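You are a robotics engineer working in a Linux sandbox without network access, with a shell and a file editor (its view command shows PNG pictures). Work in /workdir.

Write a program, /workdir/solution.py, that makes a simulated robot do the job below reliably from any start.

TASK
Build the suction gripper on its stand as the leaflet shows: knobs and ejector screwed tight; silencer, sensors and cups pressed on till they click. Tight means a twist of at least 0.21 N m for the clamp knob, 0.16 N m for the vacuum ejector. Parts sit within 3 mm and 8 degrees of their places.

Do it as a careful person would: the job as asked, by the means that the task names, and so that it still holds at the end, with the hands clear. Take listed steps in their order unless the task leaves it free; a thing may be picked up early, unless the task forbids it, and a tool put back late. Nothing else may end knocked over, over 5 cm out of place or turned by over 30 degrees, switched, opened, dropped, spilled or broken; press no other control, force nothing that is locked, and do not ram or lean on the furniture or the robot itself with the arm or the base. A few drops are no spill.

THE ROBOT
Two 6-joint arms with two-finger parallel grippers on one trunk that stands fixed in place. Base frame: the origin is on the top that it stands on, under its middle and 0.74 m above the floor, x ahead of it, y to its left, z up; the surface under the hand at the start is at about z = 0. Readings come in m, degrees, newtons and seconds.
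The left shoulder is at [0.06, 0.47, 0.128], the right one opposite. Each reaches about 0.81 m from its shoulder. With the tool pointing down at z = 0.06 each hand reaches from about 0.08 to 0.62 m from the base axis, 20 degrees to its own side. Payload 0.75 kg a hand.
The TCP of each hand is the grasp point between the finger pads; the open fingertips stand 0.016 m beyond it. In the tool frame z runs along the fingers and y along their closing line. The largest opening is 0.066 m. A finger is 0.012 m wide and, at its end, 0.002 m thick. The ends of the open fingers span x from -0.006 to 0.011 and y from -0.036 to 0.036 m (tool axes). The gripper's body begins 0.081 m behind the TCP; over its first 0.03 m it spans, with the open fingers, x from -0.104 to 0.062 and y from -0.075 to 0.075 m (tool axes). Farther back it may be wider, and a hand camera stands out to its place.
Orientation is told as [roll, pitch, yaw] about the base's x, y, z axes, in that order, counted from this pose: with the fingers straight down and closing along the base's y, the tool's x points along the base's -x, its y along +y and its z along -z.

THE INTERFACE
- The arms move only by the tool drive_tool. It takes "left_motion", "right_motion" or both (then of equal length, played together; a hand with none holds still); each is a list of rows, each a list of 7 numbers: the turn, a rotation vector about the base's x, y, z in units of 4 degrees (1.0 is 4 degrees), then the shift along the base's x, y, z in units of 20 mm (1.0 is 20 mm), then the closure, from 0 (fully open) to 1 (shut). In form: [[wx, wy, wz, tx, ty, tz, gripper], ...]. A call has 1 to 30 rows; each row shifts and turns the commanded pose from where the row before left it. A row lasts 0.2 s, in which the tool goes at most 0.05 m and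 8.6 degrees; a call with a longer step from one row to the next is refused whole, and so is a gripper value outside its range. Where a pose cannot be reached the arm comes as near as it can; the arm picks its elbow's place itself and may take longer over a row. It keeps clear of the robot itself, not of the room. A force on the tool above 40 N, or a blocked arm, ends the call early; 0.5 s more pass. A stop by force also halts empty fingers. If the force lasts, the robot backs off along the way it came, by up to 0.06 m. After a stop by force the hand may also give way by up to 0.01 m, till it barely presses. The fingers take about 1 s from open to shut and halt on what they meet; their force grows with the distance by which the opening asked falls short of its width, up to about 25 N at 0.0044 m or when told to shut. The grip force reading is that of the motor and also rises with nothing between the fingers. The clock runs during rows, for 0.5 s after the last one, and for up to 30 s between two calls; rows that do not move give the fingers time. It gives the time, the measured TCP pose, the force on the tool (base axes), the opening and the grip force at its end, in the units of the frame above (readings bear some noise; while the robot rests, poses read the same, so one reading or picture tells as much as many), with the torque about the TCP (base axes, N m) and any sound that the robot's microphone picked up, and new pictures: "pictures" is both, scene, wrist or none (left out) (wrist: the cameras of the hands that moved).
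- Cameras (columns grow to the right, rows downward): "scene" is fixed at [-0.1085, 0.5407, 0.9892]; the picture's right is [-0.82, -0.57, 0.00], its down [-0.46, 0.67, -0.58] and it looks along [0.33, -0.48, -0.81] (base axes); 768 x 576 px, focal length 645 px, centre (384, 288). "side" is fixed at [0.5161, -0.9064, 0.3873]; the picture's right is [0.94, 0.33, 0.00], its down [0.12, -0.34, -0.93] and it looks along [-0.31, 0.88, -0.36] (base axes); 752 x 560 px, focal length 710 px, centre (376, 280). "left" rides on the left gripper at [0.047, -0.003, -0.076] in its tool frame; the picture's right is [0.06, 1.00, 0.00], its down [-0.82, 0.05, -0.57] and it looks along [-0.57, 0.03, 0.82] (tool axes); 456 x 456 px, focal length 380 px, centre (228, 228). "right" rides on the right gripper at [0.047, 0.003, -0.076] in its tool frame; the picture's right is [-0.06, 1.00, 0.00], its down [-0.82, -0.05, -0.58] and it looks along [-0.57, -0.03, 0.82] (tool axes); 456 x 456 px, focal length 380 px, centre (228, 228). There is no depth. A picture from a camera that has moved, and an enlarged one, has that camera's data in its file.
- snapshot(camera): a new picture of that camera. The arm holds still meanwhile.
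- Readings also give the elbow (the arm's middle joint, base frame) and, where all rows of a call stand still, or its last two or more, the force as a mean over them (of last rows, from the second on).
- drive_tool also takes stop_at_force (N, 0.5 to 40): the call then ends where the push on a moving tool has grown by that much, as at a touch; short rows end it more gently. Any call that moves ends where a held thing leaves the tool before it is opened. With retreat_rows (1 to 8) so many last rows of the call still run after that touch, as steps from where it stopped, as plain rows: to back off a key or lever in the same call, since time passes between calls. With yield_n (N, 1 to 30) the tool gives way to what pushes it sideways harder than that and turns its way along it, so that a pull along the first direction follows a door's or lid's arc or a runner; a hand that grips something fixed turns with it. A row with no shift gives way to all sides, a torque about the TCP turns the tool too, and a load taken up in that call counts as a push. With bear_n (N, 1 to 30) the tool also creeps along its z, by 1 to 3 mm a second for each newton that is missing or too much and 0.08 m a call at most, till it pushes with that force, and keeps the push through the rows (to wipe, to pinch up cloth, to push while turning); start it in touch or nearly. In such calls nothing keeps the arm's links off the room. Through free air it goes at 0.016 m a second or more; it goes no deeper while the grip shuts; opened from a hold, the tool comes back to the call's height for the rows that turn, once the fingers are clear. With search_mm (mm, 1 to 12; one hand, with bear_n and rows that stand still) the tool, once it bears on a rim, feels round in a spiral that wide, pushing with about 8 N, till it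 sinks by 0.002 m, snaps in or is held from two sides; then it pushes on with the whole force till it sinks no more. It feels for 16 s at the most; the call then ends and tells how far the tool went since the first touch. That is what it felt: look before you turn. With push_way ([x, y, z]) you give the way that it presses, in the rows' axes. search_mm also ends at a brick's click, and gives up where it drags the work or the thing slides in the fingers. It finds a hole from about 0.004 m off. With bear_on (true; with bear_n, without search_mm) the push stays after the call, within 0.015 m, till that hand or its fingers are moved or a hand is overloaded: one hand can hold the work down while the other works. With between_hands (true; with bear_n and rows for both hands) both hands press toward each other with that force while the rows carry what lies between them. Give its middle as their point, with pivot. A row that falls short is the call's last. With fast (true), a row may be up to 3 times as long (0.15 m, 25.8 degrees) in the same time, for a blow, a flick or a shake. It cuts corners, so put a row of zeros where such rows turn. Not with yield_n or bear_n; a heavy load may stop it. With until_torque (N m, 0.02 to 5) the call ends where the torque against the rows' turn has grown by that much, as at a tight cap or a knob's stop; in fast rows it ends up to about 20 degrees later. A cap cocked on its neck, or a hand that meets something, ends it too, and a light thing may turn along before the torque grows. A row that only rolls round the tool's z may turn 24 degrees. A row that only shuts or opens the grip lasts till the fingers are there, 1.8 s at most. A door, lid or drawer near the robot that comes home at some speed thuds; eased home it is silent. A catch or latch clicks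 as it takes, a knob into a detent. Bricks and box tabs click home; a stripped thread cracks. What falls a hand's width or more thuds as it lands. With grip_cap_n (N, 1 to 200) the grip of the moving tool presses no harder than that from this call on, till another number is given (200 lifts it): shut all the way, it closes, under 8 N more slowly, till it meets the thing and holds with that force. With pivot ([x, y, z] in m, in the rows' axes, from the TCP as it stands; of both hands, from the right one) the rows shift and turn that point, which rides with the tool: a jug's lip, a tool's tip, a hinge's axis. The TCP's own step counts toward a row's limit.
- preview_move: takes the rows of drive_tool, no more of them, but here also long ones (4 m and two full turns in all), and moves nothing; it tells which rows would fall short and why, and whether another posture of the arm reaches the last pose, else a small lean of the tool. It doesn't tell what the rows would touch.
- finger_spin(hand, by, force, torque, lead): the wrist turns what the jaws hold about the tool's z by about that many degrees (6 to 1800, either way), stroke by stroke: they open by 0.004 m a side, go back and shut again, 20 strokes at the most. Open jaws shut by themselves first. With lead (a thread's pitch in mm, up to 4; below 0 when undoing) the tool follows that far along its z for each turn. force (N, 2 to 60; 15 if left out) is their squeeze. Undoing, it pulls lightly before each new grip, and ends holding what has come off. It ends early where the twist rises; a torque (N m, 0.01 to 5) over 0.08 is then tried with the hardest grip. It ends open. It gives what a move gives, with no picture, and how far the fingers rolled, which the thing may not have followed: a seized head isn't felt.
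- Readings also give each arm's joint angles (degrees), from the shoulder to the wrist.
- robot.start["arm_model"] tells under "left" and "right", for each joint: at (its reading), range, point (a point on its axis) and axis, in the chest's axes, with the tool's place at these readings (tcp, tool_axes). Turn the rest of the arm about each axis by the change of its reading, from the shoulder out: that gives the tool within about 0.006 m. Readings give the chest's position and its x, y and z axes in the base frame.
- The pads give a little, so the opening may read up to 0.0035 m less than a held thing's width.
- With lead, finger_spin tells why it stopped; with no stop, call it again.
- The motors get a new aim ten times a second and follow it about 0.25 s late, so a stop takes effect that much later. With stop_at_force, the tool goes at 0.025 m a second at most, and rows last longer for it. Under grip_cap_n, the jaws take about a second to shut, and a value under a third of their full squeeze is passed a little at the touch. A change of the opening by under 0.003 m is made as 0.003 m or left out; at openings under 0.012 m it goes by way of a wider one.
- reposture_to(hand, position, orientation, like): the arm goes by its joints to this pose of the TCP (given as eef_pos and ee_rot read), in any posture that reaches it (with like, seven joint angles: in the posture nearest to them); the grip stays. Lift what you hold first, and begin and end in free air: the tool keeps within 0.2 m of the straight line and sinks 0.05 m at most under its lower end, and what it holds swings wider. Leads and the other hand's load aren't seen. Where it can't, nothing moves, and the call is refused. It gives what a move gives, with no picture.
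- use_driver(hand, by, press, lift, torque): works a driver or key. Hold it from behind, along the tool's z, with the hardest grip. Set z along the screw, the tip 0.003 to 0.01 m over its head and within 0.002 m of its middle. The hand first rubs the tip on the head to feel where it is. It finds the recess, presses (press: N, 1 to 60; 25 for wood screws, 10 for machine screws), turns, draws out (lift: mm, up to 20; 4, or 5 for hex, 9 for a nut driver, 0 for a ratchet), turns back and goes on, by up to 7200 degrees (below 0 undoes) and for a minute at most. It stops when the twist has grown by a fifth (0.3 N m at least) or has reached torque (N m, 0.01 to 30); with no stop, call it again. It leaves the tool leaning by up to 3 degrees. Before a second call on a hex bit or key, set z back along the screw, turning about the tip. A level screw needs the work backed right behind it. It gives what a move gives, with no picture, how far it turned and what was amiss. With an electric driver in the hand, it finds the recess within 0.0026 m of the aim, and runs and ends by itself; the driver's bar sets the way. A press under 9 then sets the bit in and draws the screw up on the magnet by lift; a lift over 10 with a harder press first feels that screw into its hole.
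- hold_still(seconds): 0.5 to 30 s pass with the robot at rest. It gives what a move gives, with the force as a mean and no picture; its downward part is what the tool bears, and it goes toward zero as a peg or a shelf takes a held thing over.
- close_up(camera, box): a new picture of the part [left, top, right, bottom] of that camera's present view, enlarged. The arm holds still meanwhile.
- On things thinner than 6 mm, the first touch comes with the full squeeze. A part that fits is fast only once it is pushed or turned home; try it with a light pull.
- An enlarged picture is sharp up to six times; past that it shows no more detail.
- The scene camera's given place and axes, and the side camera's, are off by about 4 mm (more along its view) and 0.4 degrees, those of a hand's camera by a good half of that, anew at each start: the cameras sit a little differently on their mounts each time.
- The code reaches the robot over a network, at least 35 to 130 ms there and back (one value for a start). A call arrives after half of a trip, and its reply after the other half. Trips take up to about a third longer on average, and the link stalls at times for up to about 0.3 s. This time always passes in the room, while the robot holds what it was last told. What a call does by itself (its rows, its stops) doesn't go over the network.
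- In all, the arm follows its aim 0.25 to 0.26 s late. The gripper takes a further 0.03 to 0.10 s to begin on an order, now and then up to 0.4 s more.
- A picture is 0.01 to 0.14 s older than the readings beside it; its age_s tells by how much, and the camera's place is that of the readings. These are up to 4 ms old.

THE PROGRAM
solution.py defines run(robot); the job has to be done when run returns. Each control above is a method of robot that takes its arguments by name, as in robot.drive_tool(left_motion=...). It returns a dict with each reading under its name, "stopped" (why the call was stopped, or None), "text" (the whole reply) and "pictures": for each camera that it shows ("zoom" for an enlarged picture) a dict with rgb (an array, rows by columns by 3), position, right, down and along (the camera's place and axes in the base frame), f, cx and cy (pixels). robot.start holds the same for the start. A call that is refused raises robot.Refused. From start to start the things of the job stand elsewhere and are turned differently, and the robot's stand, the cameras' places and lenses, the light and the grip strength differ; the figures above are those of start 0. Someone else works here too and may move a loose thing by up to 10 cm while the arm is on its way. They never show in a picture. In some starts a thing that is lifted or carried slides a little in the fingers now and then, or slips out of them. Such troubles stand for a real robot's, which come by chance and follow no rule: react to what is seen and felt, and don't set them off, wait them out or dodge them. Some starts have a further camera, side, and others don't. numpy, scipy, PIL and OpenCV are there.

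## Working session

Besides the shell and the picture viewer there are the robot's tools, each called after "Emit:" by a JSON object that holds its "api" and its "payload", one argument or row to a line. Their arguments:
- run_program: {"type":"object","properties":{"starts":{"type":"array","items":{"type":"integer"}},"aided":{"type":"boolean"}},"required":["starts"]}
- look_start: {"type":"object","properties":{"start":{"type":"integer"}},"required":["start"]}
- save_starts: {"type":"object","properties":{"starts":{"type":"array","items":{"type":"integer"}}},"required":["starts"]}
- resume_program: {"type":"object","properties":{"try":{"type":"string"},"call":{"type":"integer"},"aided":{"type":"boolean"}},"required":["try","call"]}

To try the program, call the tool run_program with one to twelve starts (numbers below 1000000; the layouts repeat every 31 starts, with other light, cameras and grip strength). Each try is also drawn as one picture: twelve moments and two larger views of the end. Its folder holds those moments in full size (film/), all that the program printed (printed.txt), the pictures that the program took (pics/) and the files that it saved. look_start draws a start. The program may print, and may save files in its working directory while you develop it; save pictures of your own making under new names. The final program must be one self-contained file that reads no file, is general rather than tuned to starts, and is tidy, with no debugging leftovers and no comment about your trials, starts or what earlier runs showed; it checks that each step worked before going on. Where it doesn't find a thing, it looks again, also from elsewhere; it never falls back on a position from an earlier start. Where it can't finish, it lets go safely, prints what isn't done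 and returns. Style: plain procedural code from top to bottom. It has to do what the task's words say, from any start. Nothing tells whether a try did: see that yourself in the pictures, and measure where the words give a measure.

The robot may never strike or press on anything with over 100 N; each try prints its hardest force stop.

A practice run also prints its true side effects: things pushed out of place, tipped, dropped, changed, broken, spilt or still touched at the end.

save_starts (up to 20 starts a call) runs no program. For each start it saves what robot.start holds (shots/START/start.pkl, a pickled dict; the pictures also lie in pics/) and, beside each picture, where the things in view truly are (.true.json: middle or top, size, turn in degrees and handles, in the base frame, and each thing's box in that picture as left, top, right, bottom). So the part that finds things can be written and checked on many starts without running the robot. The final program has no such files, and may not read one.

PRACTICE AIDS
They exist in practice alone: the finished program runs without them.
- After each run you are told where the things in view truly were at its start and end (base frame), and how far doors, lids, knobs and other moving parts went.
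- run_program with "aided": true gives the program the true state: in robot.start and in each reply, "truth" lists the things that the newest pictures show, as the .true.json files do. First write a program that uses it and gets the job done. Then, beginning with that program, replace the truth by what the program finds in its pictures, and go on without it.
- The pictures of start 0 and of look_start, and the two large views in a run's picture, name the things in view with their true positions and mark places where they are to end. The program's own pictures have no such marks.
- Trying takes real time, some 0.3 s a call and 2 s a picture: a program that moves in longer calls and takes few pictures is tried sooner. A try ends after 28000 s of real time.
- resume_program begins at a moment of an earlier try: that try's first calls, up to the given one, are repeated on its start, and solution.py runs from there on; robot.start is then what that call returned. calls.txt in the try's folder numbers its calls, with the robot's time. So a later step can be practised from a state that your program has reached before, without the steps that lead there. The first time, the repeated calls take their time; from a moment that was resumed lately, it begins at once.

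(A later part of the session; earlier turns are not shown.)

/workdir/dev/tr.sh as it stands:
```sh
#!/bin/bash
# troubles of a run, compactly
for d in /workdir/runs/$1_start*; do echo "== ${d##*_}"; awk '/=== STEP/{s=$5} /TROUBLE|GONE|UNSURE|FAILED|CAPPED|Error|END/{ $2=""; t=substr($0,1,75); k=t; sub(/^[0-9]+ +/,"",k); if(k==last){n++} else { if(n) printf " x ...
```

Emit:
{"api": "run_program", "payload": {
  "starts": [126,127,129,131,135,139,143,145,148,149,151,154]
}}

```text
start 126: the program ran to its end; ended at 1786 s after 1132 calls; force stops 2, the hardest at 46 N; side effects: none; picture: runs/024_start126/film.png
truly, at the start (base frame, m): tool spine middle [0.403, 0.414, 0.023], turned -171.0 degrees; cross arm middle [0.068, 0.257, 0.025], turned -167.0 degrees; stem spring middle [0.389, -0.282, 0.013], turned -76.0 degrees; stem spring middle [0.191, -0.465, 0.013], turned -31.0 degrees; cross arm middle [0.234, 0.198, 0.025], turned -97.0 degrees; stem spring middle [0.294, -0.143, 0.008], turned -166.0 degrees; stem spring middle [0.175, -0.129, 0.013], turned -71.0 degrees; clamp knob middle [0.359, 0.174, 0.01], turned -146.0 degrees; pan sensor middle [0.353, -0.124, 0.008], turned -59.0 degrees; suction cup middle [0.257, 0.059, 0.024], turned 114.0 degrees; suction cup middle [0.457, -0.316, 0.012], turned -25.0 degrees; clamp knob middle [0.332, 0.318, 0.01], turned -168.0 degrees; pan sensor middle [0.382, -0.04, 0.008], turned 33.0 degrees; suction cup middle [0.301, -0.464, 0.012], turned -28.0 degrees; suction cup middle [0.296, -0.235, 0.026], turned -6.0 degrees; vacuum ejector middle [0.148, -0.008, 0.014], turned 160.0 degrees
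truly, at the end (base frame, m): tool spine middle [0.27, 0.01, 0.059], turned 89.0 degrees; cross arm middle [0.271, 0.095, 0.081], turned -91.0 degrees; stem spring middle [0.329, 0.094, 0.085], turned -165.0 degrees; stem spring middle [0.326, -0.074, 0.085], turned 56.0 degrees; cross arm middle [0.269, -0.075, 0.081], turned 90.0 degrees; stem spring middle [0.211, -0.074, 0.085], turned -6.0 degrees; stem spring middle [0.214, 0.096, 0.085], turned 62.0 degrees; clamp knob middle [0.269, -0.075, 0.078], turned -18.0 degrees; pan sensor middle [0.269, -0.034, 0.072], turned 175.0 degrees; suction cup middle [0.329, 0.094, 0.111], turned 129.0 degrees; suction cup middle [0.327, -0.074, 0.111], turned 19.0 degrees; clamp knob middle [0.271, 0.095, 0.078], turned 161.0 degrees; pan sensor middle [0.271, 0.054, 0.072], turned 154.0 degrees; suction cup middle [0.211, -0.075, 0.111], turned 88.0 degrees; suction cup middle [0.213, 0.096, 0.111], turned 158.0 degrees; vacuum ejector middle [0.27, 0.01, 0.075], turned -161.0 degrees
END [(14, 'failed')] snaps 7

start 127: the program ran to its end; ended at 2300 s after 1132 calls; force stops 0; side effects: none; picture: runs/024_start127/film.png
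truly, at the start (base frame, m): tool spine middle [0.099, 0.212, 0.023], turned -16.0 degrees; cross arm middle [0.179, 0.358, 0.025], turned 166.0 degrees; stem spring middle [0.346, 0.098, 0.025], turned -11.0 degrees; stem spring middle [0.317, -0.006, 0.025], turned 144.0 degrees; cross arm middle [0.371, 0.289, 0.025], turned -176.0 degrees; stem spring middle [0.433, -0.366, 0.013], turned -85.0 degrees; stem spring middle [0.216, -0.168, 0.013], turned 66.0 degrees; clamp knob middle [0.457, 0.169, 0.01], turned 64.0 degrees; pan sensor middle [0.159, -0.029, 0.008], turned -56.0 degrees; suction cup middle [0.192, -0.238, 0.012], turned 46.0 degrees; suction cup middle [0.382, -0.426, 0.012], turned 62.0 degrees; clamp knob middle [0.484, 0.258, 0.01], turned 6.0 degrees; pan sensor middle [0.439, -0.219, 0.008], turned -119.0 degrees; suction cup middle [0.162, -0.165, 0.012], turned -154.0 degrees; suction cup middle [0.224, -0.355, 0.012], turned 175.0 degrees; vacuum ejector middle [0.472, 0.108, 0.014], turned -37.0 degrees
truly, at the end (base frame, m): tool spine middle [0.32, 0.06, 0.059], turned -91.0 degrees; cross arm middle [0.319, -0.025, 0.081], turned 90.0 degrees; stem spring middle [0.379, 0.144, 0.085], turned -117.0 degrees; stem spring middle [0.264, 0.145, 0.085], turned -130.0 degrees; cross arm middle [0.321, 0.145, 0.081], turned -90.0 degrees; stem spring middle [0.377, -0.025, 0.085], turned 63.0 degrees; stem spring middle [0.261, -0.025, 0.085], turned 116.0 degrees; clamp knob middle [0.319, -0.025, 0.078], turned 37.0 degrees; pan sensor middle [0.319, 0.016, 0.072], turned 176.0 degrees; suction cup middle [0.379, 0.144, 0.111], turned 175.0 degrees; suction cup middle [0.377, -0.025, 0.111], turned 95.0 degrees; clamp knob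 middle [0.321, 0.145, 0.078], turned -11.0 degrees; pan sensor middle [0.321, 0.104, 0.072], turned -162.0 degrees; suction cup middle [0.533, 0.175, 0.016], turned 89.0 degrees; suction cup middle [0.263, 0.145, 0.111], turned 9.0 degrees; vacuum ejector middle [0.32, 0.06, 0.075], turned 54.0 degrees

start 129: the program ran to its end; ended at 1852 s after 1235 calls; force stops 0; side effects: none; picture: runs/024_start129/film.png
truly, at the start (base frame, m): tool spine middle [0.369, 0.338, 0.023], turned -157.0 degrees; cross arm middle [0.345, 0.189, 0.025], turned -29.0 degrees; stem spring middle [0.418, -0.204, 0.013], turned 108.0 degrees; stem spring middle [0.383, -0.211, 0.013], turned 11.0 degrees; cross arm middle [0.145, -0.04, 0.025], turned 164.0 degrees; stem spring middle [0.462, -0.369, 0.013], turned 25.0 degrees; stem spring middle [0.178, -0.185, 0.013], turned -66.0 degrees; clamp knob middle [0.181, 0.313, 0.01], turned -52.0 degrees; pan sensor middle [0.219, -0.241, 0.008], turned 59.0 degrees; suction cup middle [0.18, -0.3, 0.012], turned -95.0 degrees; suction cup middle [0.349, -0.33, 0.026], turned -164.0 degrees; clamp knob middle [0.483, -0.07, 0.01], turned 92.0 degrees; pan sensor middle [0.443, -0.257, 0.008], turned -20.0 degrees; suction cup middle [0.186, -0.437, 0.012], turned -57.0 degrees; suction cup middle [0.376, -0.508, 0.012], turned 115.0 degrees; vacuum ejector middle [0.222, -0.119, 0.014], turned -82.0 degrees
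truly, at the end (base frame, m): tool spine middle [0.32, -0.04, 0.059], turned -89.0 degrees; cross arm middle [0.318, 0.045, 0.081], turned 91.0 degrees; stem spring middle [0.379, -0.124, 0.085], turned 98.0 degrees; stem spring middle [0.264, -0.125, 0.085], turned -14.0 degrees; cross arm middle [0.321, -0.125, 0.081], turned 90.0 degrees; stem spring middle [0.376, 0.046, 0.085], turned -107.0 degrees; stem spring middle [0.261, 0.044, 0.085], turned -136.0 degrees; clamp knob middle [0.319, 0.045, 0.078], turned -77.0 degrees; pan sensor middle [0.321, -0.084, 0.072], turned 178.0 degrees; suction cup middle [0.26, 0.045, 0.111], turned 56.0 degrees; suction cup middle [0.379, -0.124, 0.111], turned -123.0 degrees; clamp knob middle [0.321, -0.125, 0.078], turned 31.0 degrees; pan sensor middle [0.319, 0.004, 0.072], turned 164.0 degrees; suction cup middle [0.263, -0.125, 0.111], turned -130.0 degrees; suction cup middle [0.376, 0.046, 0.111], turned -23.0 degrees; vacuum ejector middle [0.32, -0.04, 0.075], turned 161.0 degrees
END [] snaps 7

start 131: the program ran to its end; ended at 1427 s after 904 calls; force stops 0; side effects: none; picture: runs/024_start131/film.png
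truly, at the start (base frame, m): tool spine middle [0.225, 0.241, 0.023], turned -173.0 degrees; cross arm middle [0.545, 0.351, 0.025], turned 91.0 degrees; stem spring middle [0.163, -0.082, 0.013], turned -147.0 degrees; stem spring middle [0.282, -0.202, 0.027], turned 60.0 degrees; cross arm middle [0.402, 0.429, 0.025], turned -1.0 degrees; stem spring middle [0.203, -0.149, 0.013], turned 92.0 degrees; stem spring middle [0.31, -0.102, 0.013], turned 71.0 degrees; clamp knob middle [0.314, 0.517, 0.01], turned 6.0 degrees; pan sensor middle [0.38, -0.107, 0.008], turned 174.0 degrees; suction cup middle [0.295, -0.418, 0.012], turned 51.0 degrees; suction cup middle [0.439, -0.166, 0.013], turned -172.0 degrees; clamp knob middle [0.155, 0.107, 0.01], turned 136.0 degrees; pan sensor middle [0.195, -0.305, 0.008], turned 134.0 degrees; suction cup middle [0.188, -0.028, 0.012], turned 77.0 degrees; suction cup middle [0.322, -0.255, 0.026], turned -70.0 degrees; vacuum ejector middle [0.266, 0.08, 0.026], turned 21.0 degrees
truly, at the end (base frame, m): tool spine middle [0.32, 0.06, 0.059], turned 89.0 degrees; cross arm middle [0.319, -0.025, 0.081], turned 88.0 degrees; stem spring middle [0.379, 0.144, 0.085], turned -81.0 degrees; stem spring middle [0.377, -0.026, 0.085], turned -17.0 degrees; cross arm middle [0.321, 0.145, 0.081], turned 90.0 degrees; stem spring middle [0.264, 0.145, 0.085], turned -95.0 degrees; stem spring middle [0.261, -0.023, 0.085], turned 36.0 degrees; clamp knob middle [0.321, 0.145, 0.078], turned -63.0 degrees; pan sensor middle [0.321, 0.104, 0.072], turned -148.0 degrees; suction cup middle [0.263, 0.145, 0.111], turned -50.0 degrees; suction cup middle [0.377, -0.026, 0.111], turned -18.0 degrees; clamp knob middle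 [0.319, -0.025, 0.078], turned 102.0 degrees; pan sensor middle [0.319, 0.016, 0.072], turned 169.0 degrees; suction cup middle [0.261, -0.023, 0.111], turned 137.0 degrees; suction cup middle [0.379, 0.145, 0.111], turned 68.0 degrees; vacuum ejector middle [0.32, 0.06, 0.075], turned -156.0 degrees
END [] snaps 7

start 135: the program ran to its end; ended at 1463 s after 943 calls; force stops 0; side effects: none; picture: runs/024_start135/film.png
truly, at the start (base frame, m): tool spine middle [0.313, 0.342, 0.023], turned -79.0 degrees; cross arm middle [0.457, 0.162, 0.025], turned 6.0 degrees; stem spring middle [0.301, 0.006, 0.025], turned -55.0 degrees; stem spring middle [0.219, -0.093, 0.013], turned 144.0 degrees; cross arm middle [0.215, 0.303, 0.025], turned 176.0 degrees; stem spring middle [0.443, -0.324, 0.013], turned -161.0 degrees; stem spring middle [0.369, -0.384, 0.013], turned -65.0 degrees; clamp knob middle [0.474, 0.381, 0.01], turned -144.0 degrees; pan sensor middle [0.162, -0.1, 0.008], turned -13.0 degrees; suction cup middle [0.193, -0.028, 0.012], turned 62.0 degrees; suction cup middle [0.179, -0.381, 0.012], turned 99.0 degrees; clamp knob middle [0.445, 0.32, 0.01], turned 131.0 degrees; pan sensor middle [0.432, -0.283, 0.008], turned 100.0 degrees; suction cup middle [0.32, -0.159, 0.026], turned -74.0 degrees; suction cup middle [0.196, -0.144, 0.012], turned -86.0 degrees; vacuum ejector middle [0.274, -0.385, 0.014], turned -2.0 degrees
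truly, at the end (base frame, m): tool spine middle [0.32, 0.06, 0.059], turned -90.0 degrees; cross arm middle [0.32, -0.025, 0.081], turned 91.0 degrees; stem spring middle [0.263, 0.145, 0.085], turned 155.0 degrees; stem spring middle [0.378, 0.145, 0.085], turned 28.0 degrees; cross arm middle [0.32, 0.145, 0.081], turned -90.0 degrees; stem spring middle [0.378, -0.024, 0.085], turned -29.0 degrees; stem spring middle [0.262, -0.025, 0.085], turned -79.0 degrees; clamp knob middle [0.32, 0.145, 0.078], turned 170.0 degrees; pan sensor middle [0.32, 0.104, 0.072], turned -153.0 degrees; suction cup middle [0.378, 0.145, 0.111], turned 34.0 degrees; suction cup middle [0.262, -0.026, 0.111], turned 91.0 degrees; clamp knob middle [0.32, -0.025, 0.078], turned 99.0 degrees; pan sensor middle [0.32, 0.016, 0.072], turned -163.0 degrees; suction cup middle [0.378, -0.024, 0.111], turned 62.0 degrees; suction cup middle [0.262, 0.145, 0.111], turned 95.0 degrees; vacuum ejector middle [0.32, 0.06, 0.075], turned 67.0 degrees
END [] snaps 7

start 139: the program ran to its end; ended at 1313 s after 832 calls; force stops 0; side effects: none; picture: runs/024_start139/film.png
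truly, at the start (base frame, m): tool spine middle [0.239, 0.282, 0.023], turned -170.0 degrees; cross arm middle [0.426, 0.248, 0.025], turned -140.0 degrees; stem spring middle [0.453, -0.131, 0.013], turned -16.0 degrees; stem spring middle [0.179, -0.037, 0.013], turned 90.0 degrees; cross arm middle [0.365, 0.433, 0.025], turned -10.0 degrees; stem spring middle [0.351, -0.234, 0.027], turned 177.0 degrees; stem spring middle [0.47, -0.197, 0.013], turned 82.0 degrees; clamp knob middle [0.298, 0.446, 0.01], turned 68.0 degrees; pan sensor middle [0.11, -0.213, 0.008], turned 92.0 degrees; suction cup middle [0.422, -0.026, 0.012], turned 64.0 degrees; suction cup middle [0.188, 0.143, 0.012], turned 22.0 degrees; clamp knob middle [0.526, 0.413, 0.01], turned 102.0 degrees; pan sensor middle [0.073, -0.147, 0.008], turned 85.0 degrees; suction cup middle [0.281, -0.37, 0.012], turned -44.0 degrees; suction cup middle [0.188, -0.087, 0.012], turned 49.0 degrees; vacuum ejector middle [0.211, 0.007, 0.014], turned 71.0 degrees
truly, at the end (base frame, m): tool spine middle [0.32, 0.11, 0.059], turned 90.0 degrees; cross arm middle [0.321, 0.025, 0.081], turned 90.0 degrees; stem spring middle [0.263, 0.026, 0.085], turned 3.0 degrees; stem spring middle [0.377, 0.195, 0.085], turned 138.0 degrees; cross arm middle [0.32, 0.195, 0.081], turned -90.0 degrees; stem spring middle [0.262, 0.196, 0.085], turned 45.0 degrees; stem spring middle [0.379, 0.025, 0.085], turned 12.0 degrees; clamp knob middle [0.32, 0.195, 0.078], turned -1.0 degrees; pan sensor middle [0.32, 0.154, 0.072], turned -154.0 degrees; suction cup middle [0.262, 0.196, 0.111], turned 80.0 degrees; suction cup middle [0.263, 0.026, 0.111], turned 149.0 degrees; clamp knob middle [0.321, 0.025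, 0.078], turned -2.0 degrees; pan sensor middle [0.32, 0.066, 0.072], turned -107.0 degrees; suction cup middle [0.379, 0.025, 0.111], turned -150.0 degrees; suction cup middle [0.378, 0.195, 0.111], turned 78.0 degrees; vacuum ejector middle [0.32, 0.11, 0.075], turned -174.0 degrees
END [] snaps 7

start 143: the program ran to its end; ended at 1718 s after 1149 calls; force stops 0; side effects: none; picture: runs/024_start143/film.png
truly, at the start (base frame, m): tool spine middle [0.384, 0.322, 0.023], turned -33.0 degrees; cross arm middle [0.113, 0.294, 0.025], turned 7.0 degrees; stem spring middle [0.491, -0.382, 0.013], turned 177.0 degrees; stem spring middle [0.337, -0.49, 0.013], turned -48.0 degrees; cross arm middle [0.37, 0.191, 0.025], turned -111.0 degrees; stem spring middle [0.306, -0.436, 0.027], turned -93.0 degrees; stem spring middle [0.39, -0.007, 0.025], turned 81.0 degrees; clamp knob middle [0.245, 0.131, 0.01], turned 77.0 degrees; pan sensor middle [0.21, -0.335, 0.008], turned -80.0 degrees; suction cup middle [0.376, -0.35, 0.026], turned -42.0 degrees; suction cup middle [0.256, -0.178, 0.014], turned -5.0 degrees; clamp knob middle [0.181, 0.193, 0.01], turned -69.0 degrees; pan sensor middle [0.466, -0.152, 0.008], turned -148.0 degrees; suction cup middle [0.29, -0.078, 0.024], turned -46.0 degrees; suction cup middle [0.328, -0.199, 0.012], turned -125.0 degrees; vacuum ejector middle [0.449, -0.333, 0.014], turned 163.0 degrees
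truly, at the end (base frame, m): tool spine middle [0.32, -0.04, 0.059], turned 90.0 degrees; cross arm middle [0.321, -0.125, 0.081], turned 90.0 degrees; stem spring middle [0.377, 0.044, 0.085], turned 88.0 degrees; stem spring middle [0.262, 0.044, 0.085], turned 124.0 degrees; cross arm middle [0.319, 0.044, 0.081], turned -90.0 degrees; stem spring middle [0.378, -0.125, 0.085], turned -48.0 degrees; stem spring middle [0.263, -0.126, 0.085], turned 60.0 degrees; clamp knob middle [0.321, -0.125, 0.078], turned -35.0 degrees; pan sensor middle [0.32, 0.004, 0.072], turned -165.0 degrees; suction cup middle [0.377, 0.045, 0.111], turned 149.0 degrees; suction cup middle [0.126, 0.095, 0.013], turned 135.0 degrees; clamp knob middle [0.32, 0.045, 0.078], turned -78.0 degrees; pan sensor middle [0.32, -0.084, 0.072], turned 153.0 degrees; suction cup middle [0.056, 0.048, 0.013], turned 135.0 degrees; suction cup middle [0.047, 0.086, 0.013], turned 38.0 degrees; vacuum ejector middle [0.32, -0.04, 0.075], turned -3.0 degrees

start 145: the program ran to its end; ended at 1491 s after 971 calls; force stops 0; side effects: st cup3 is still touched; picture: runs/024_start145/film.png
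truly, at the start (base frame, m): tool spine middle [0.206, 0.344, 0.023], turned 5.0 degrees; cross arm middle [0.419, 0.185, 0.025], turned 180.0 degrees; stem spring middle [0.452, -0.44, 0.013], turned 23.0 degrees; stem spring middle [0.505, -0.373, 0.013], turned -169.0 degrees; cross arm middle [0.555, 0.276, 0.025], turned 174.0 degrees; stem spring middle [0.169, -0.099, 0.013], turned -157.0 degrees; stem spring middle [0.381, -0.364, 0.027], turned -61.0 degrees; clamp knob middle [0.334, 0.151, 0.01], turned 176.0 degrees; pan sensor middle [0.066, -0.278, 0.008], turned 113.0 degrees; suction cup middle [0.044, -0.238, 0.012], turned -94.0 degrees; suction cup middle [0.145, -0.016, 0.013], turned 19.0 degrees; clamp knob middle [0.23, 0.187, 0.01], turned 92.0 degrees; pan sensor middle [0.336, -0.201, 0.008], turned 165.0 degrees; suction cup middle [0.323, -0.152, 0.024], turned 100.0 degrees; suction cup middle [0.369, -0.258, 0.026], turned 167.0 degrees; vacuum ejector middle [0.181, -0.015, 0.014], turned -35.0 degrees
truly, at the end (base frame, m): tool spine middle [0.32, -0.04, 0.059], turned 90.0 degrees; cross arm middle [0.321, 0.045, 0.081], turned -91.0 degrees; stem spring middle [0.377, -0.123, 0.085], turned 79.0 degrees; stem spring middle [0.262, -0.126, 0.085], turned -119.0 degrees; cross arm middle [0.32, -0.125, 0.081], turned -89.0 degrees; stem spring middle [0.378, 0.044, 0.085], turned -145.0 degrees; stem spring middle [0.263, 0.046, 0.085], turned 87.0 degrees; clamp knob middle [0.32, -0.125, 0.078], turned -107.0 degrees; pan sensor middle [0.32, -0.084, 0.072], turned -21.0 degrees; suction cup middle [0.379, 0.044, 0.111], turned 64.0 degrees; suction cup middle [0.145, -0.016, 0.013], turned 19.0 degrees; clamp knob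 middle [0.32, 0.045, 0.078], turned 103.0 degrees; pan sensor middle [0.32, 0.004, 0.072], turned -140.0 degrees; suction cup middle [0.184, -0.199, 0.012], turned 72.0 degrees; suction cup middle [0.32, 0.509, 0.264], turned 56.0 degrees; vacuum ejector middle [0.32, -0.04, 0.075], turned 158.0 degrees
END [(13, 'failed')] snaps 4

start 148: the program ran to its end; ended at 1728 s after 1008 calls; force stops 0; side effects: none; picture: runs/024_start148/film.png
truly, at the start (base frame, m): tool spine middle [0.113, 0.317, 0.023], turned -15.0 degrees; cross arm middle [0.451, 0.204, 0.025], turned -18.0 degrees; stem spring middle [0.46, -0.163, 0.008], turned -95.0 degrees; stem spring middle [0.31, -0.153, 0.027], turned 145.0 degrees; cross arm middle [0.389, 0.52, 0.025], turned -79.0 degrees; stem spring middle [0.206, -0.2, 0.013], turned -155.0 degrees; stem spring middle [0.256, -0.109, 0.013], turned -169.0 degrees; clamp knob middle [0.381, 0.227, 0.01], turned 62.0 degrees; pan sensor middle [0.145, -0.083, 0.008], turned -5.0 degrees; suction cup middle [0.172, -0.268, 0.012], turned 106.0 degrees; suction cup middle [0.352, -0.311, 0.026], turned 67.0 degrees; clamp knob middle [0.489, 0.315, 0.01], turned -115.0 degrees; pan sensor middle [0.478, -0.089, 0.008], turned -174.0 degrees; suction cup middle [0.196, -0.408, 0.012], turned -111.0 degrees; suction cup middle [0.223, -0.036, 0.013], turned -39.0 degrees; vacuum ejector middle [0.505, -0.267, 0.014], turned -30.0 degrees
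truly, at the end (base frame, m): tool spine middle [0.32, 0.06, 0.059], turned -90.0 degrees; cross arm middle [0.32, -0.025, 0.081], turned -90.0 degrees; stem spring middle [0.263, -0.024, 0.085], turned -51.0 degrees; stem spring middle [0.263, 0.145, 0.085], turned -6.0 degrees; cross arm middle [0.32, 0.146, 0.081], turned -90.0 degrees; stem spring middle [0.378, 0.146, 0.085], turned 76.0 degrees; stem spring middle [0.378, -0.024, 0.085], turned 133.0 degrees; clamp knob middle [0.32, 0.145, 0.078], turned 59.0 degrees; pan sensor middle [0.32, 0.016, 0.072], turned 146.0 degrees; suction cup middle [0.262, -0.025, 0.111], turned -81.0 degrees; suction cup middle [0.378, 0.146, 0.111], turned -100.0 degrees; clamp knob middle [0.32, -0.025, 0.078], turned 157.0 degrees; pan sensor middle [0.32, 0.104, 0.072], turned 180.0 degrees; suction cup middle [0.378, -0.024, 0.111], turned 119.0 degrees; suction cup middle [0.262, 0.145, 0.111], turned 156.0 degrees; vacuum ejector middle [0.32, 0.06, 0.075], turned -51.0 degrees
END [] snaps 7

start 149: the program ran to its end; ended at 1350 s after 868 calls; force stops 0; side effects: none; picture: runs/024_start149/film.png
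truly, at the start (base frame, m): tool spine middle [0.226, 0.35, 0.023], turned 88.0 degrees; cross arm middle [0.368, 0.263, 0.025], turned -108.0 degrees; stem spring middle [0.352, -0.288, 0.027], turned 73.0 degrees; stem spring middle [0.165, 0.164, 0.013], turned -164.0 degrees; cross arm middle [0.34, 0.401, 0.025], turned -94.0 degrees; stem spring middle [0.191, -0.351, 0.013], turned -77.0 degrees; stem spring middle [0.256, -0.362, 0.013], turned 25.0 degrees; clamp knob middle [0.504, 0.327, 0.01], turned -117.0 degrees; pan sensor middle [0.389, -0.279, 0.008], turned -118.0 degrees; suction cup middle [0.23, 0.071, 0.024], turned -166.0 degrees; suction cup middle [0.143, -0.325, 0.012], turned 46.0 degrees; clamp knob middle [0.062, 0.306, 0.01], turned -154.0 degrees; pan sensor middle [0.175, -0.266, 0.008], turned 72.0 degrees; suction cup middle [0.138, 0.009, 0.012], turned -30.0 degrees; suction cup middle [0.372, -0.027, 0.012], turned -143.0 degrees; vacuum ejector middle [0.396, -0.135, 0.014], turned -148.0 degrees
truly, at the end (base frame, m): tool spine middle [0.27, 0.11, 0.059], turned 89.0 degrees; cross arm middle [0.271, 0.195, 0.081], turned -90.0 degrees; stem spring middle [0.214, 0.196, 0.085], turned -84.0 degrees; stem spring middle [0.329, 0.194, 0.085], turned 131.0 degrees; cross arm middle [0.269, 0.025, 0.081], turned -90.0 degrees; stem spring middle [0.211, 0.025, 0.085], turned 3.0 degrees; stem spring middle [0.327, 0.026, 0.085], turned 167.0 degrees; clamp knob middle [0.269, 0.025, 0.078], turned 163.0 degrees; pan sensor middle [0.271, 0.154, 0.072], turned -165.0 degrees; suction cup middle [0.329, 0.195, 0.111], turned -93.0 degrees; suction cup middle [0.327, 0.025, 0.111], turned 151.0 degrees; clamp knob middle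 [0.271, 0.195, 0.078], turned -89.0 degrees; pan sensor middle [0.269, 0.066, 0.072], turned 28.0 degrees; suction cup middle [0.211, 0.026, 0.111], turned -33.0 degrees; suction cup middle [0.213, 0.196, 0.111], turned 107.0 degrees; vacuum ejector middle [0.27, 0.11, 0.075], turned 38.0 degrees
END [] snaps 7

start 151: the program ran to its end; ended at 311 s after 142 calls; force stops 0; side effects: none; picture: runs/024_start151/film.png
truly, at the start (base frame, m): tool spine middle [0.32, 0.304, 0.023], turned 168.0 degrees; cross arm middle [0.105, 0.231, 0.025], turned 112.0 degrees; stem spring middle [0.272, -0.237, 0.027], turned -81.0 degrees; stem spring middle [0.156, -0.329, 0.013], turned -143.0 degrees; cross arm middle [0.07, 0.32, 0.025], turned -90.0 degrees; stem spring middle [0.393, -0.361, 0.013], turned 45.0 degrees; stem spring middle [0.455, -0.145, 0.013], turned -130.0 degrees; clamp knob middle [0.371, 0.221, 0.01], turned -175.0 degrees; pan sensor middle [0.42, 0.081, 0.008], turned -96.0 degrees; suction cup middle [0.305, -0.188, 0.026], turned -164.0 degrees; suction cup middle [0.436, -0.3, 0.012], turned -29.0 degrees; clamp knob middle [0.22, 0.47, 0.01], turned 34.0 degrees; pan sensor middle [0.109, -0.306, 0.008], turned -89.0 degrees; suction cup middle [0.256, -0.369, 0.012], turned -77.0 degrees; suction cup middle [0.229, -0.057, 0.02], turned 161.0 degrees; vacuum ejector middle [0.429, 0.18, 0.014], turned 72.0 degrees
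truly, at the end (base frame, m): tool spine middle [0.27, 0.11, 0.059], turned 90.0 degrees; cross arm middle [0.269, 0.195, 0.081], turned -90.0 degrees; stem spring middle [0.272, -0.237, 0.027], turned -81.0 degrees; stem spring middle [0.156, -0.329, 0.013], turned -143.0 degrees; cross arm middle [0.07, 0.32, 0.025], turned -90.0 degrees; stem spring middle [0.393, -0.361, 0.013], turned 45.0 degrees; stem spring middle [0.455, -0.145, 0.013], turned -130.0 degrees; clamp knob middle [0.371, 0.221, 0.01], turned -175.0 degrees; pan sensor middle [0.42, 0.081, 0.008], turned -96.0 degrees; suction cup middle [0.305, -0.188, 0.026], turned -164.0 degrees; suction cup middle [0.436, -0.3, 0.012], turned -29.0 degrees; clamp knob middle [0.22, 0.47, 0.01], turned 34.0 degrees; pan sensor middle [0.109, -0.306, 0.008], turned -89.0 degrees; suction cup middle [0.256, -0.369, 0.012], turned -77.0 degrees; suction cup middle [0.127, -0.074, 0.015], turned 160.0 degrees; vacuum ejector middle [0.429, 0.18, 0.014], turned 72.0 degrees
END [(2, 'failed')] snaps 0

start 154: the program ran to its end; ended at 1772 s after 1077 calls; force stops 0; side effects: none; picture: runs/024_start154/film.png
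truly, at the start (base frame, m): tool spine middle [0.233, 0.253, 0.023], turned 169.0 degrees; cross arm middle [0.405, 0.162, 0.025], turned 32.0 degrees; stem spring middle [0.255, -0.172, 0.027], turned 131.0 degrees; stem spring middle [0.348, -0.369, 0.013], turned -111.0 degrees; cross arm middle [0.437, 0.329, 0.025], turned -179.0 degrees; stem spring middle [0.32, -0.042, 0.025], turned 133.0 degrees; stem spring middle [0.264, -0.078, 0.013], turned 147.0 degrees; clamp knob middle [0.373, 0.459, 0.01], turned -80.0 degrees; pan sensor middle [0.101, -0.204, 0.008], turned 56.0 degrees; suction cup middle [0.431, -0.124, 0.012], turned 26.0 degrees; suction cup middle [0.235, 0.14, 0.024], turned 130.0 degrees; clamp knob middle [0.258, 0.379, 0.01], turned -118.0 degrees; pan sensor middle [0.375, -0.052, 0.008], turned 136.0 degrees; suction cup middle [0.306, -0.287, 0.026], turned 142.0 degrees; suction cup middle [0.262, -0.226, 0.026], turned -80.0 degrees; vacuum ejector middle [0.182, -0.409, 0.014], turned 24.0 degrees
truly, at the end (base frame, m): tool spine middle [0.259, 0.063, 0.065], turned 73.0 degrees; cross arm middle [0.229, -0.015, 0.089], turned 73.0 degrees; stem spring middle [0.33, 0.131, 0.103], turned -50.0 degrees; stem spring middle [0.281, -0.03, 0.108], turned 6.0 degrees; cross arm middle [0.278, 0.147, 0.084], turned -107.0 degrees; stem spring middle [0.19, -0.012, 0.079], turned -92.0 degrees; stem spring middle [0.223, 0.164, 0.072], turned 100.0 degrees; clamp knob middle [0.279, 0.147, 0.081], turned -153.0 degrees; pan sensor middle [0.243, 0.023, 0.079], turned 151.0 degrees; suction cup middle [0.319, 0.382, 0.013], turned 5.0 degrees; suction cup middle [0.484, 0.282, 0.013], turned -5.0 degrees; clamp knob middle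 [0.229, -0.016, 0.086], turned 144.0 degrees; pan sensor middle [0.268, 0.107, 0.076], turned 179.0 degrees; suction cup middle [0.298, 0.323, 0.013], turned 64.0 degrees; suction cup middle [0.422, 0.183, 0.012], turned 48.0 degrees; vacuum ejector middle [0.255, 0.065, 0.081], turned 111.0 degrees
```

```bash
cd /workdir && bash dev/tr.sh 024 2>&1 | cut -c1-220 | head -150
```

```text
== start126
 s14 771  GONE
 s14 804  TROUBLE the cup does not go on its seat x2
 s14 844  TROUBLE the left arm was stopped: stopped in row 6 (left hand): the fo
 s14 939  TROUBLE the cup does not go on its seat x2
 s14 1024  TROUBLE the left arm was stopped: stopped in row 3 (left hand): the f
 s14 1031  FAILED cent call last):
 s14 if  build(step): note('UNSURE',step); bad.append((step,'unsure'))
 s14 raise  %s could not be built in" % kind)
 s14 RuntimeError:  cup could not be built in
 s16 1132  END [(14, 'failed')]
== start127
 s2 128  TROUBLE the left arm was stopped: out of reach x2
 s13 743  GONE
 s16 1132  CAPPED
 s16 if  build(step): note('UNSURE',step); bad.append((step,'unsure'))
== start129
 s9 588  TROUBLE the spring does not go on its seat x3
 s16 1113  GONE
 s16 1115  TROUBLE there is no clear way for the left arm
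 s16 1173  GONE
 s16 1235  END []
== start131
 s13 713  TROUBLE a straight move is out of reach
 s16 904  END []
== start135
 s5 322  TROUBLE the ejector slipped out of the hand
 s5 358  TROUBLE there is no clear way for the left arm x3
 s16 943  END []
== start139
 s16 832  END []
== start143
 s13 702  GONE x2
 s13 770  TROUBLE the cup does not go on its seat x5
 s13 1023  FAILED cent call last):
 s13 if  build(step): note('UNSURE',step); bad.append((step,'unsure'))
 s13 raise  %s could not be built in" % kind)
 s13 RuntimeError:  cup could not be built in
 s14 1064  GONE x3
 s14 1149  CAPPED
 s14 if  build(step): note('UNSURE',step); bad.append((step,'unsure'))
== start145
 s8 525  TROUBLE the sensor slipped out of the hand
 s13 728  GONE
 s13 759  TROUBLE the cup does not go on its seat x4
 s13 920  TROUBLE the left arm was stopped: stopped in row 4 (left hand): the he
 s13 970  TROUBLE the cup does not go on its seat
 s13 970  FAILED cent call last):
 s13 if  build(step): note('UNSURE',step); bad.append((step,'unsure'))
 s13 raise  %s could not be built in" % kind)
 s13 RuntimeError:  cup could not be built in
 s13 971  END [(13, 'failed')]
== start148
 s2 87  TROUBLE the cross arm slipped out of the hand
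 s11 609  TROUBLE a straight move is out of reach
 s14 785  GONE x2
 s16 1008  END []
== start149
 s16 868  END []
== start151
 s2 121  TROUBLE the left arm was stopped: out of reach x6
 s2 141  FAILED all last):
 s2 if  build(step): note('UNSURE',step); bad.append((step,'unsure'))
 s2 raise  %s could not be built in" % kind)
 s2 RuntimeError:  cross arm could not be built in
 s2 142  END [(2, 'failed')]
== start154
 s12 712  GONE x5
 s13 946  TROUBLE there is no clear way for the left arm
 s13 984  GONE
 s13 996  TROUBLE the cup cannot be set down
 s13 1035  GONE x2
 s13 1077  CAPPED
 s13 if  build(step): note('UNSURE',step); bad.append((step,'unsure'))
```

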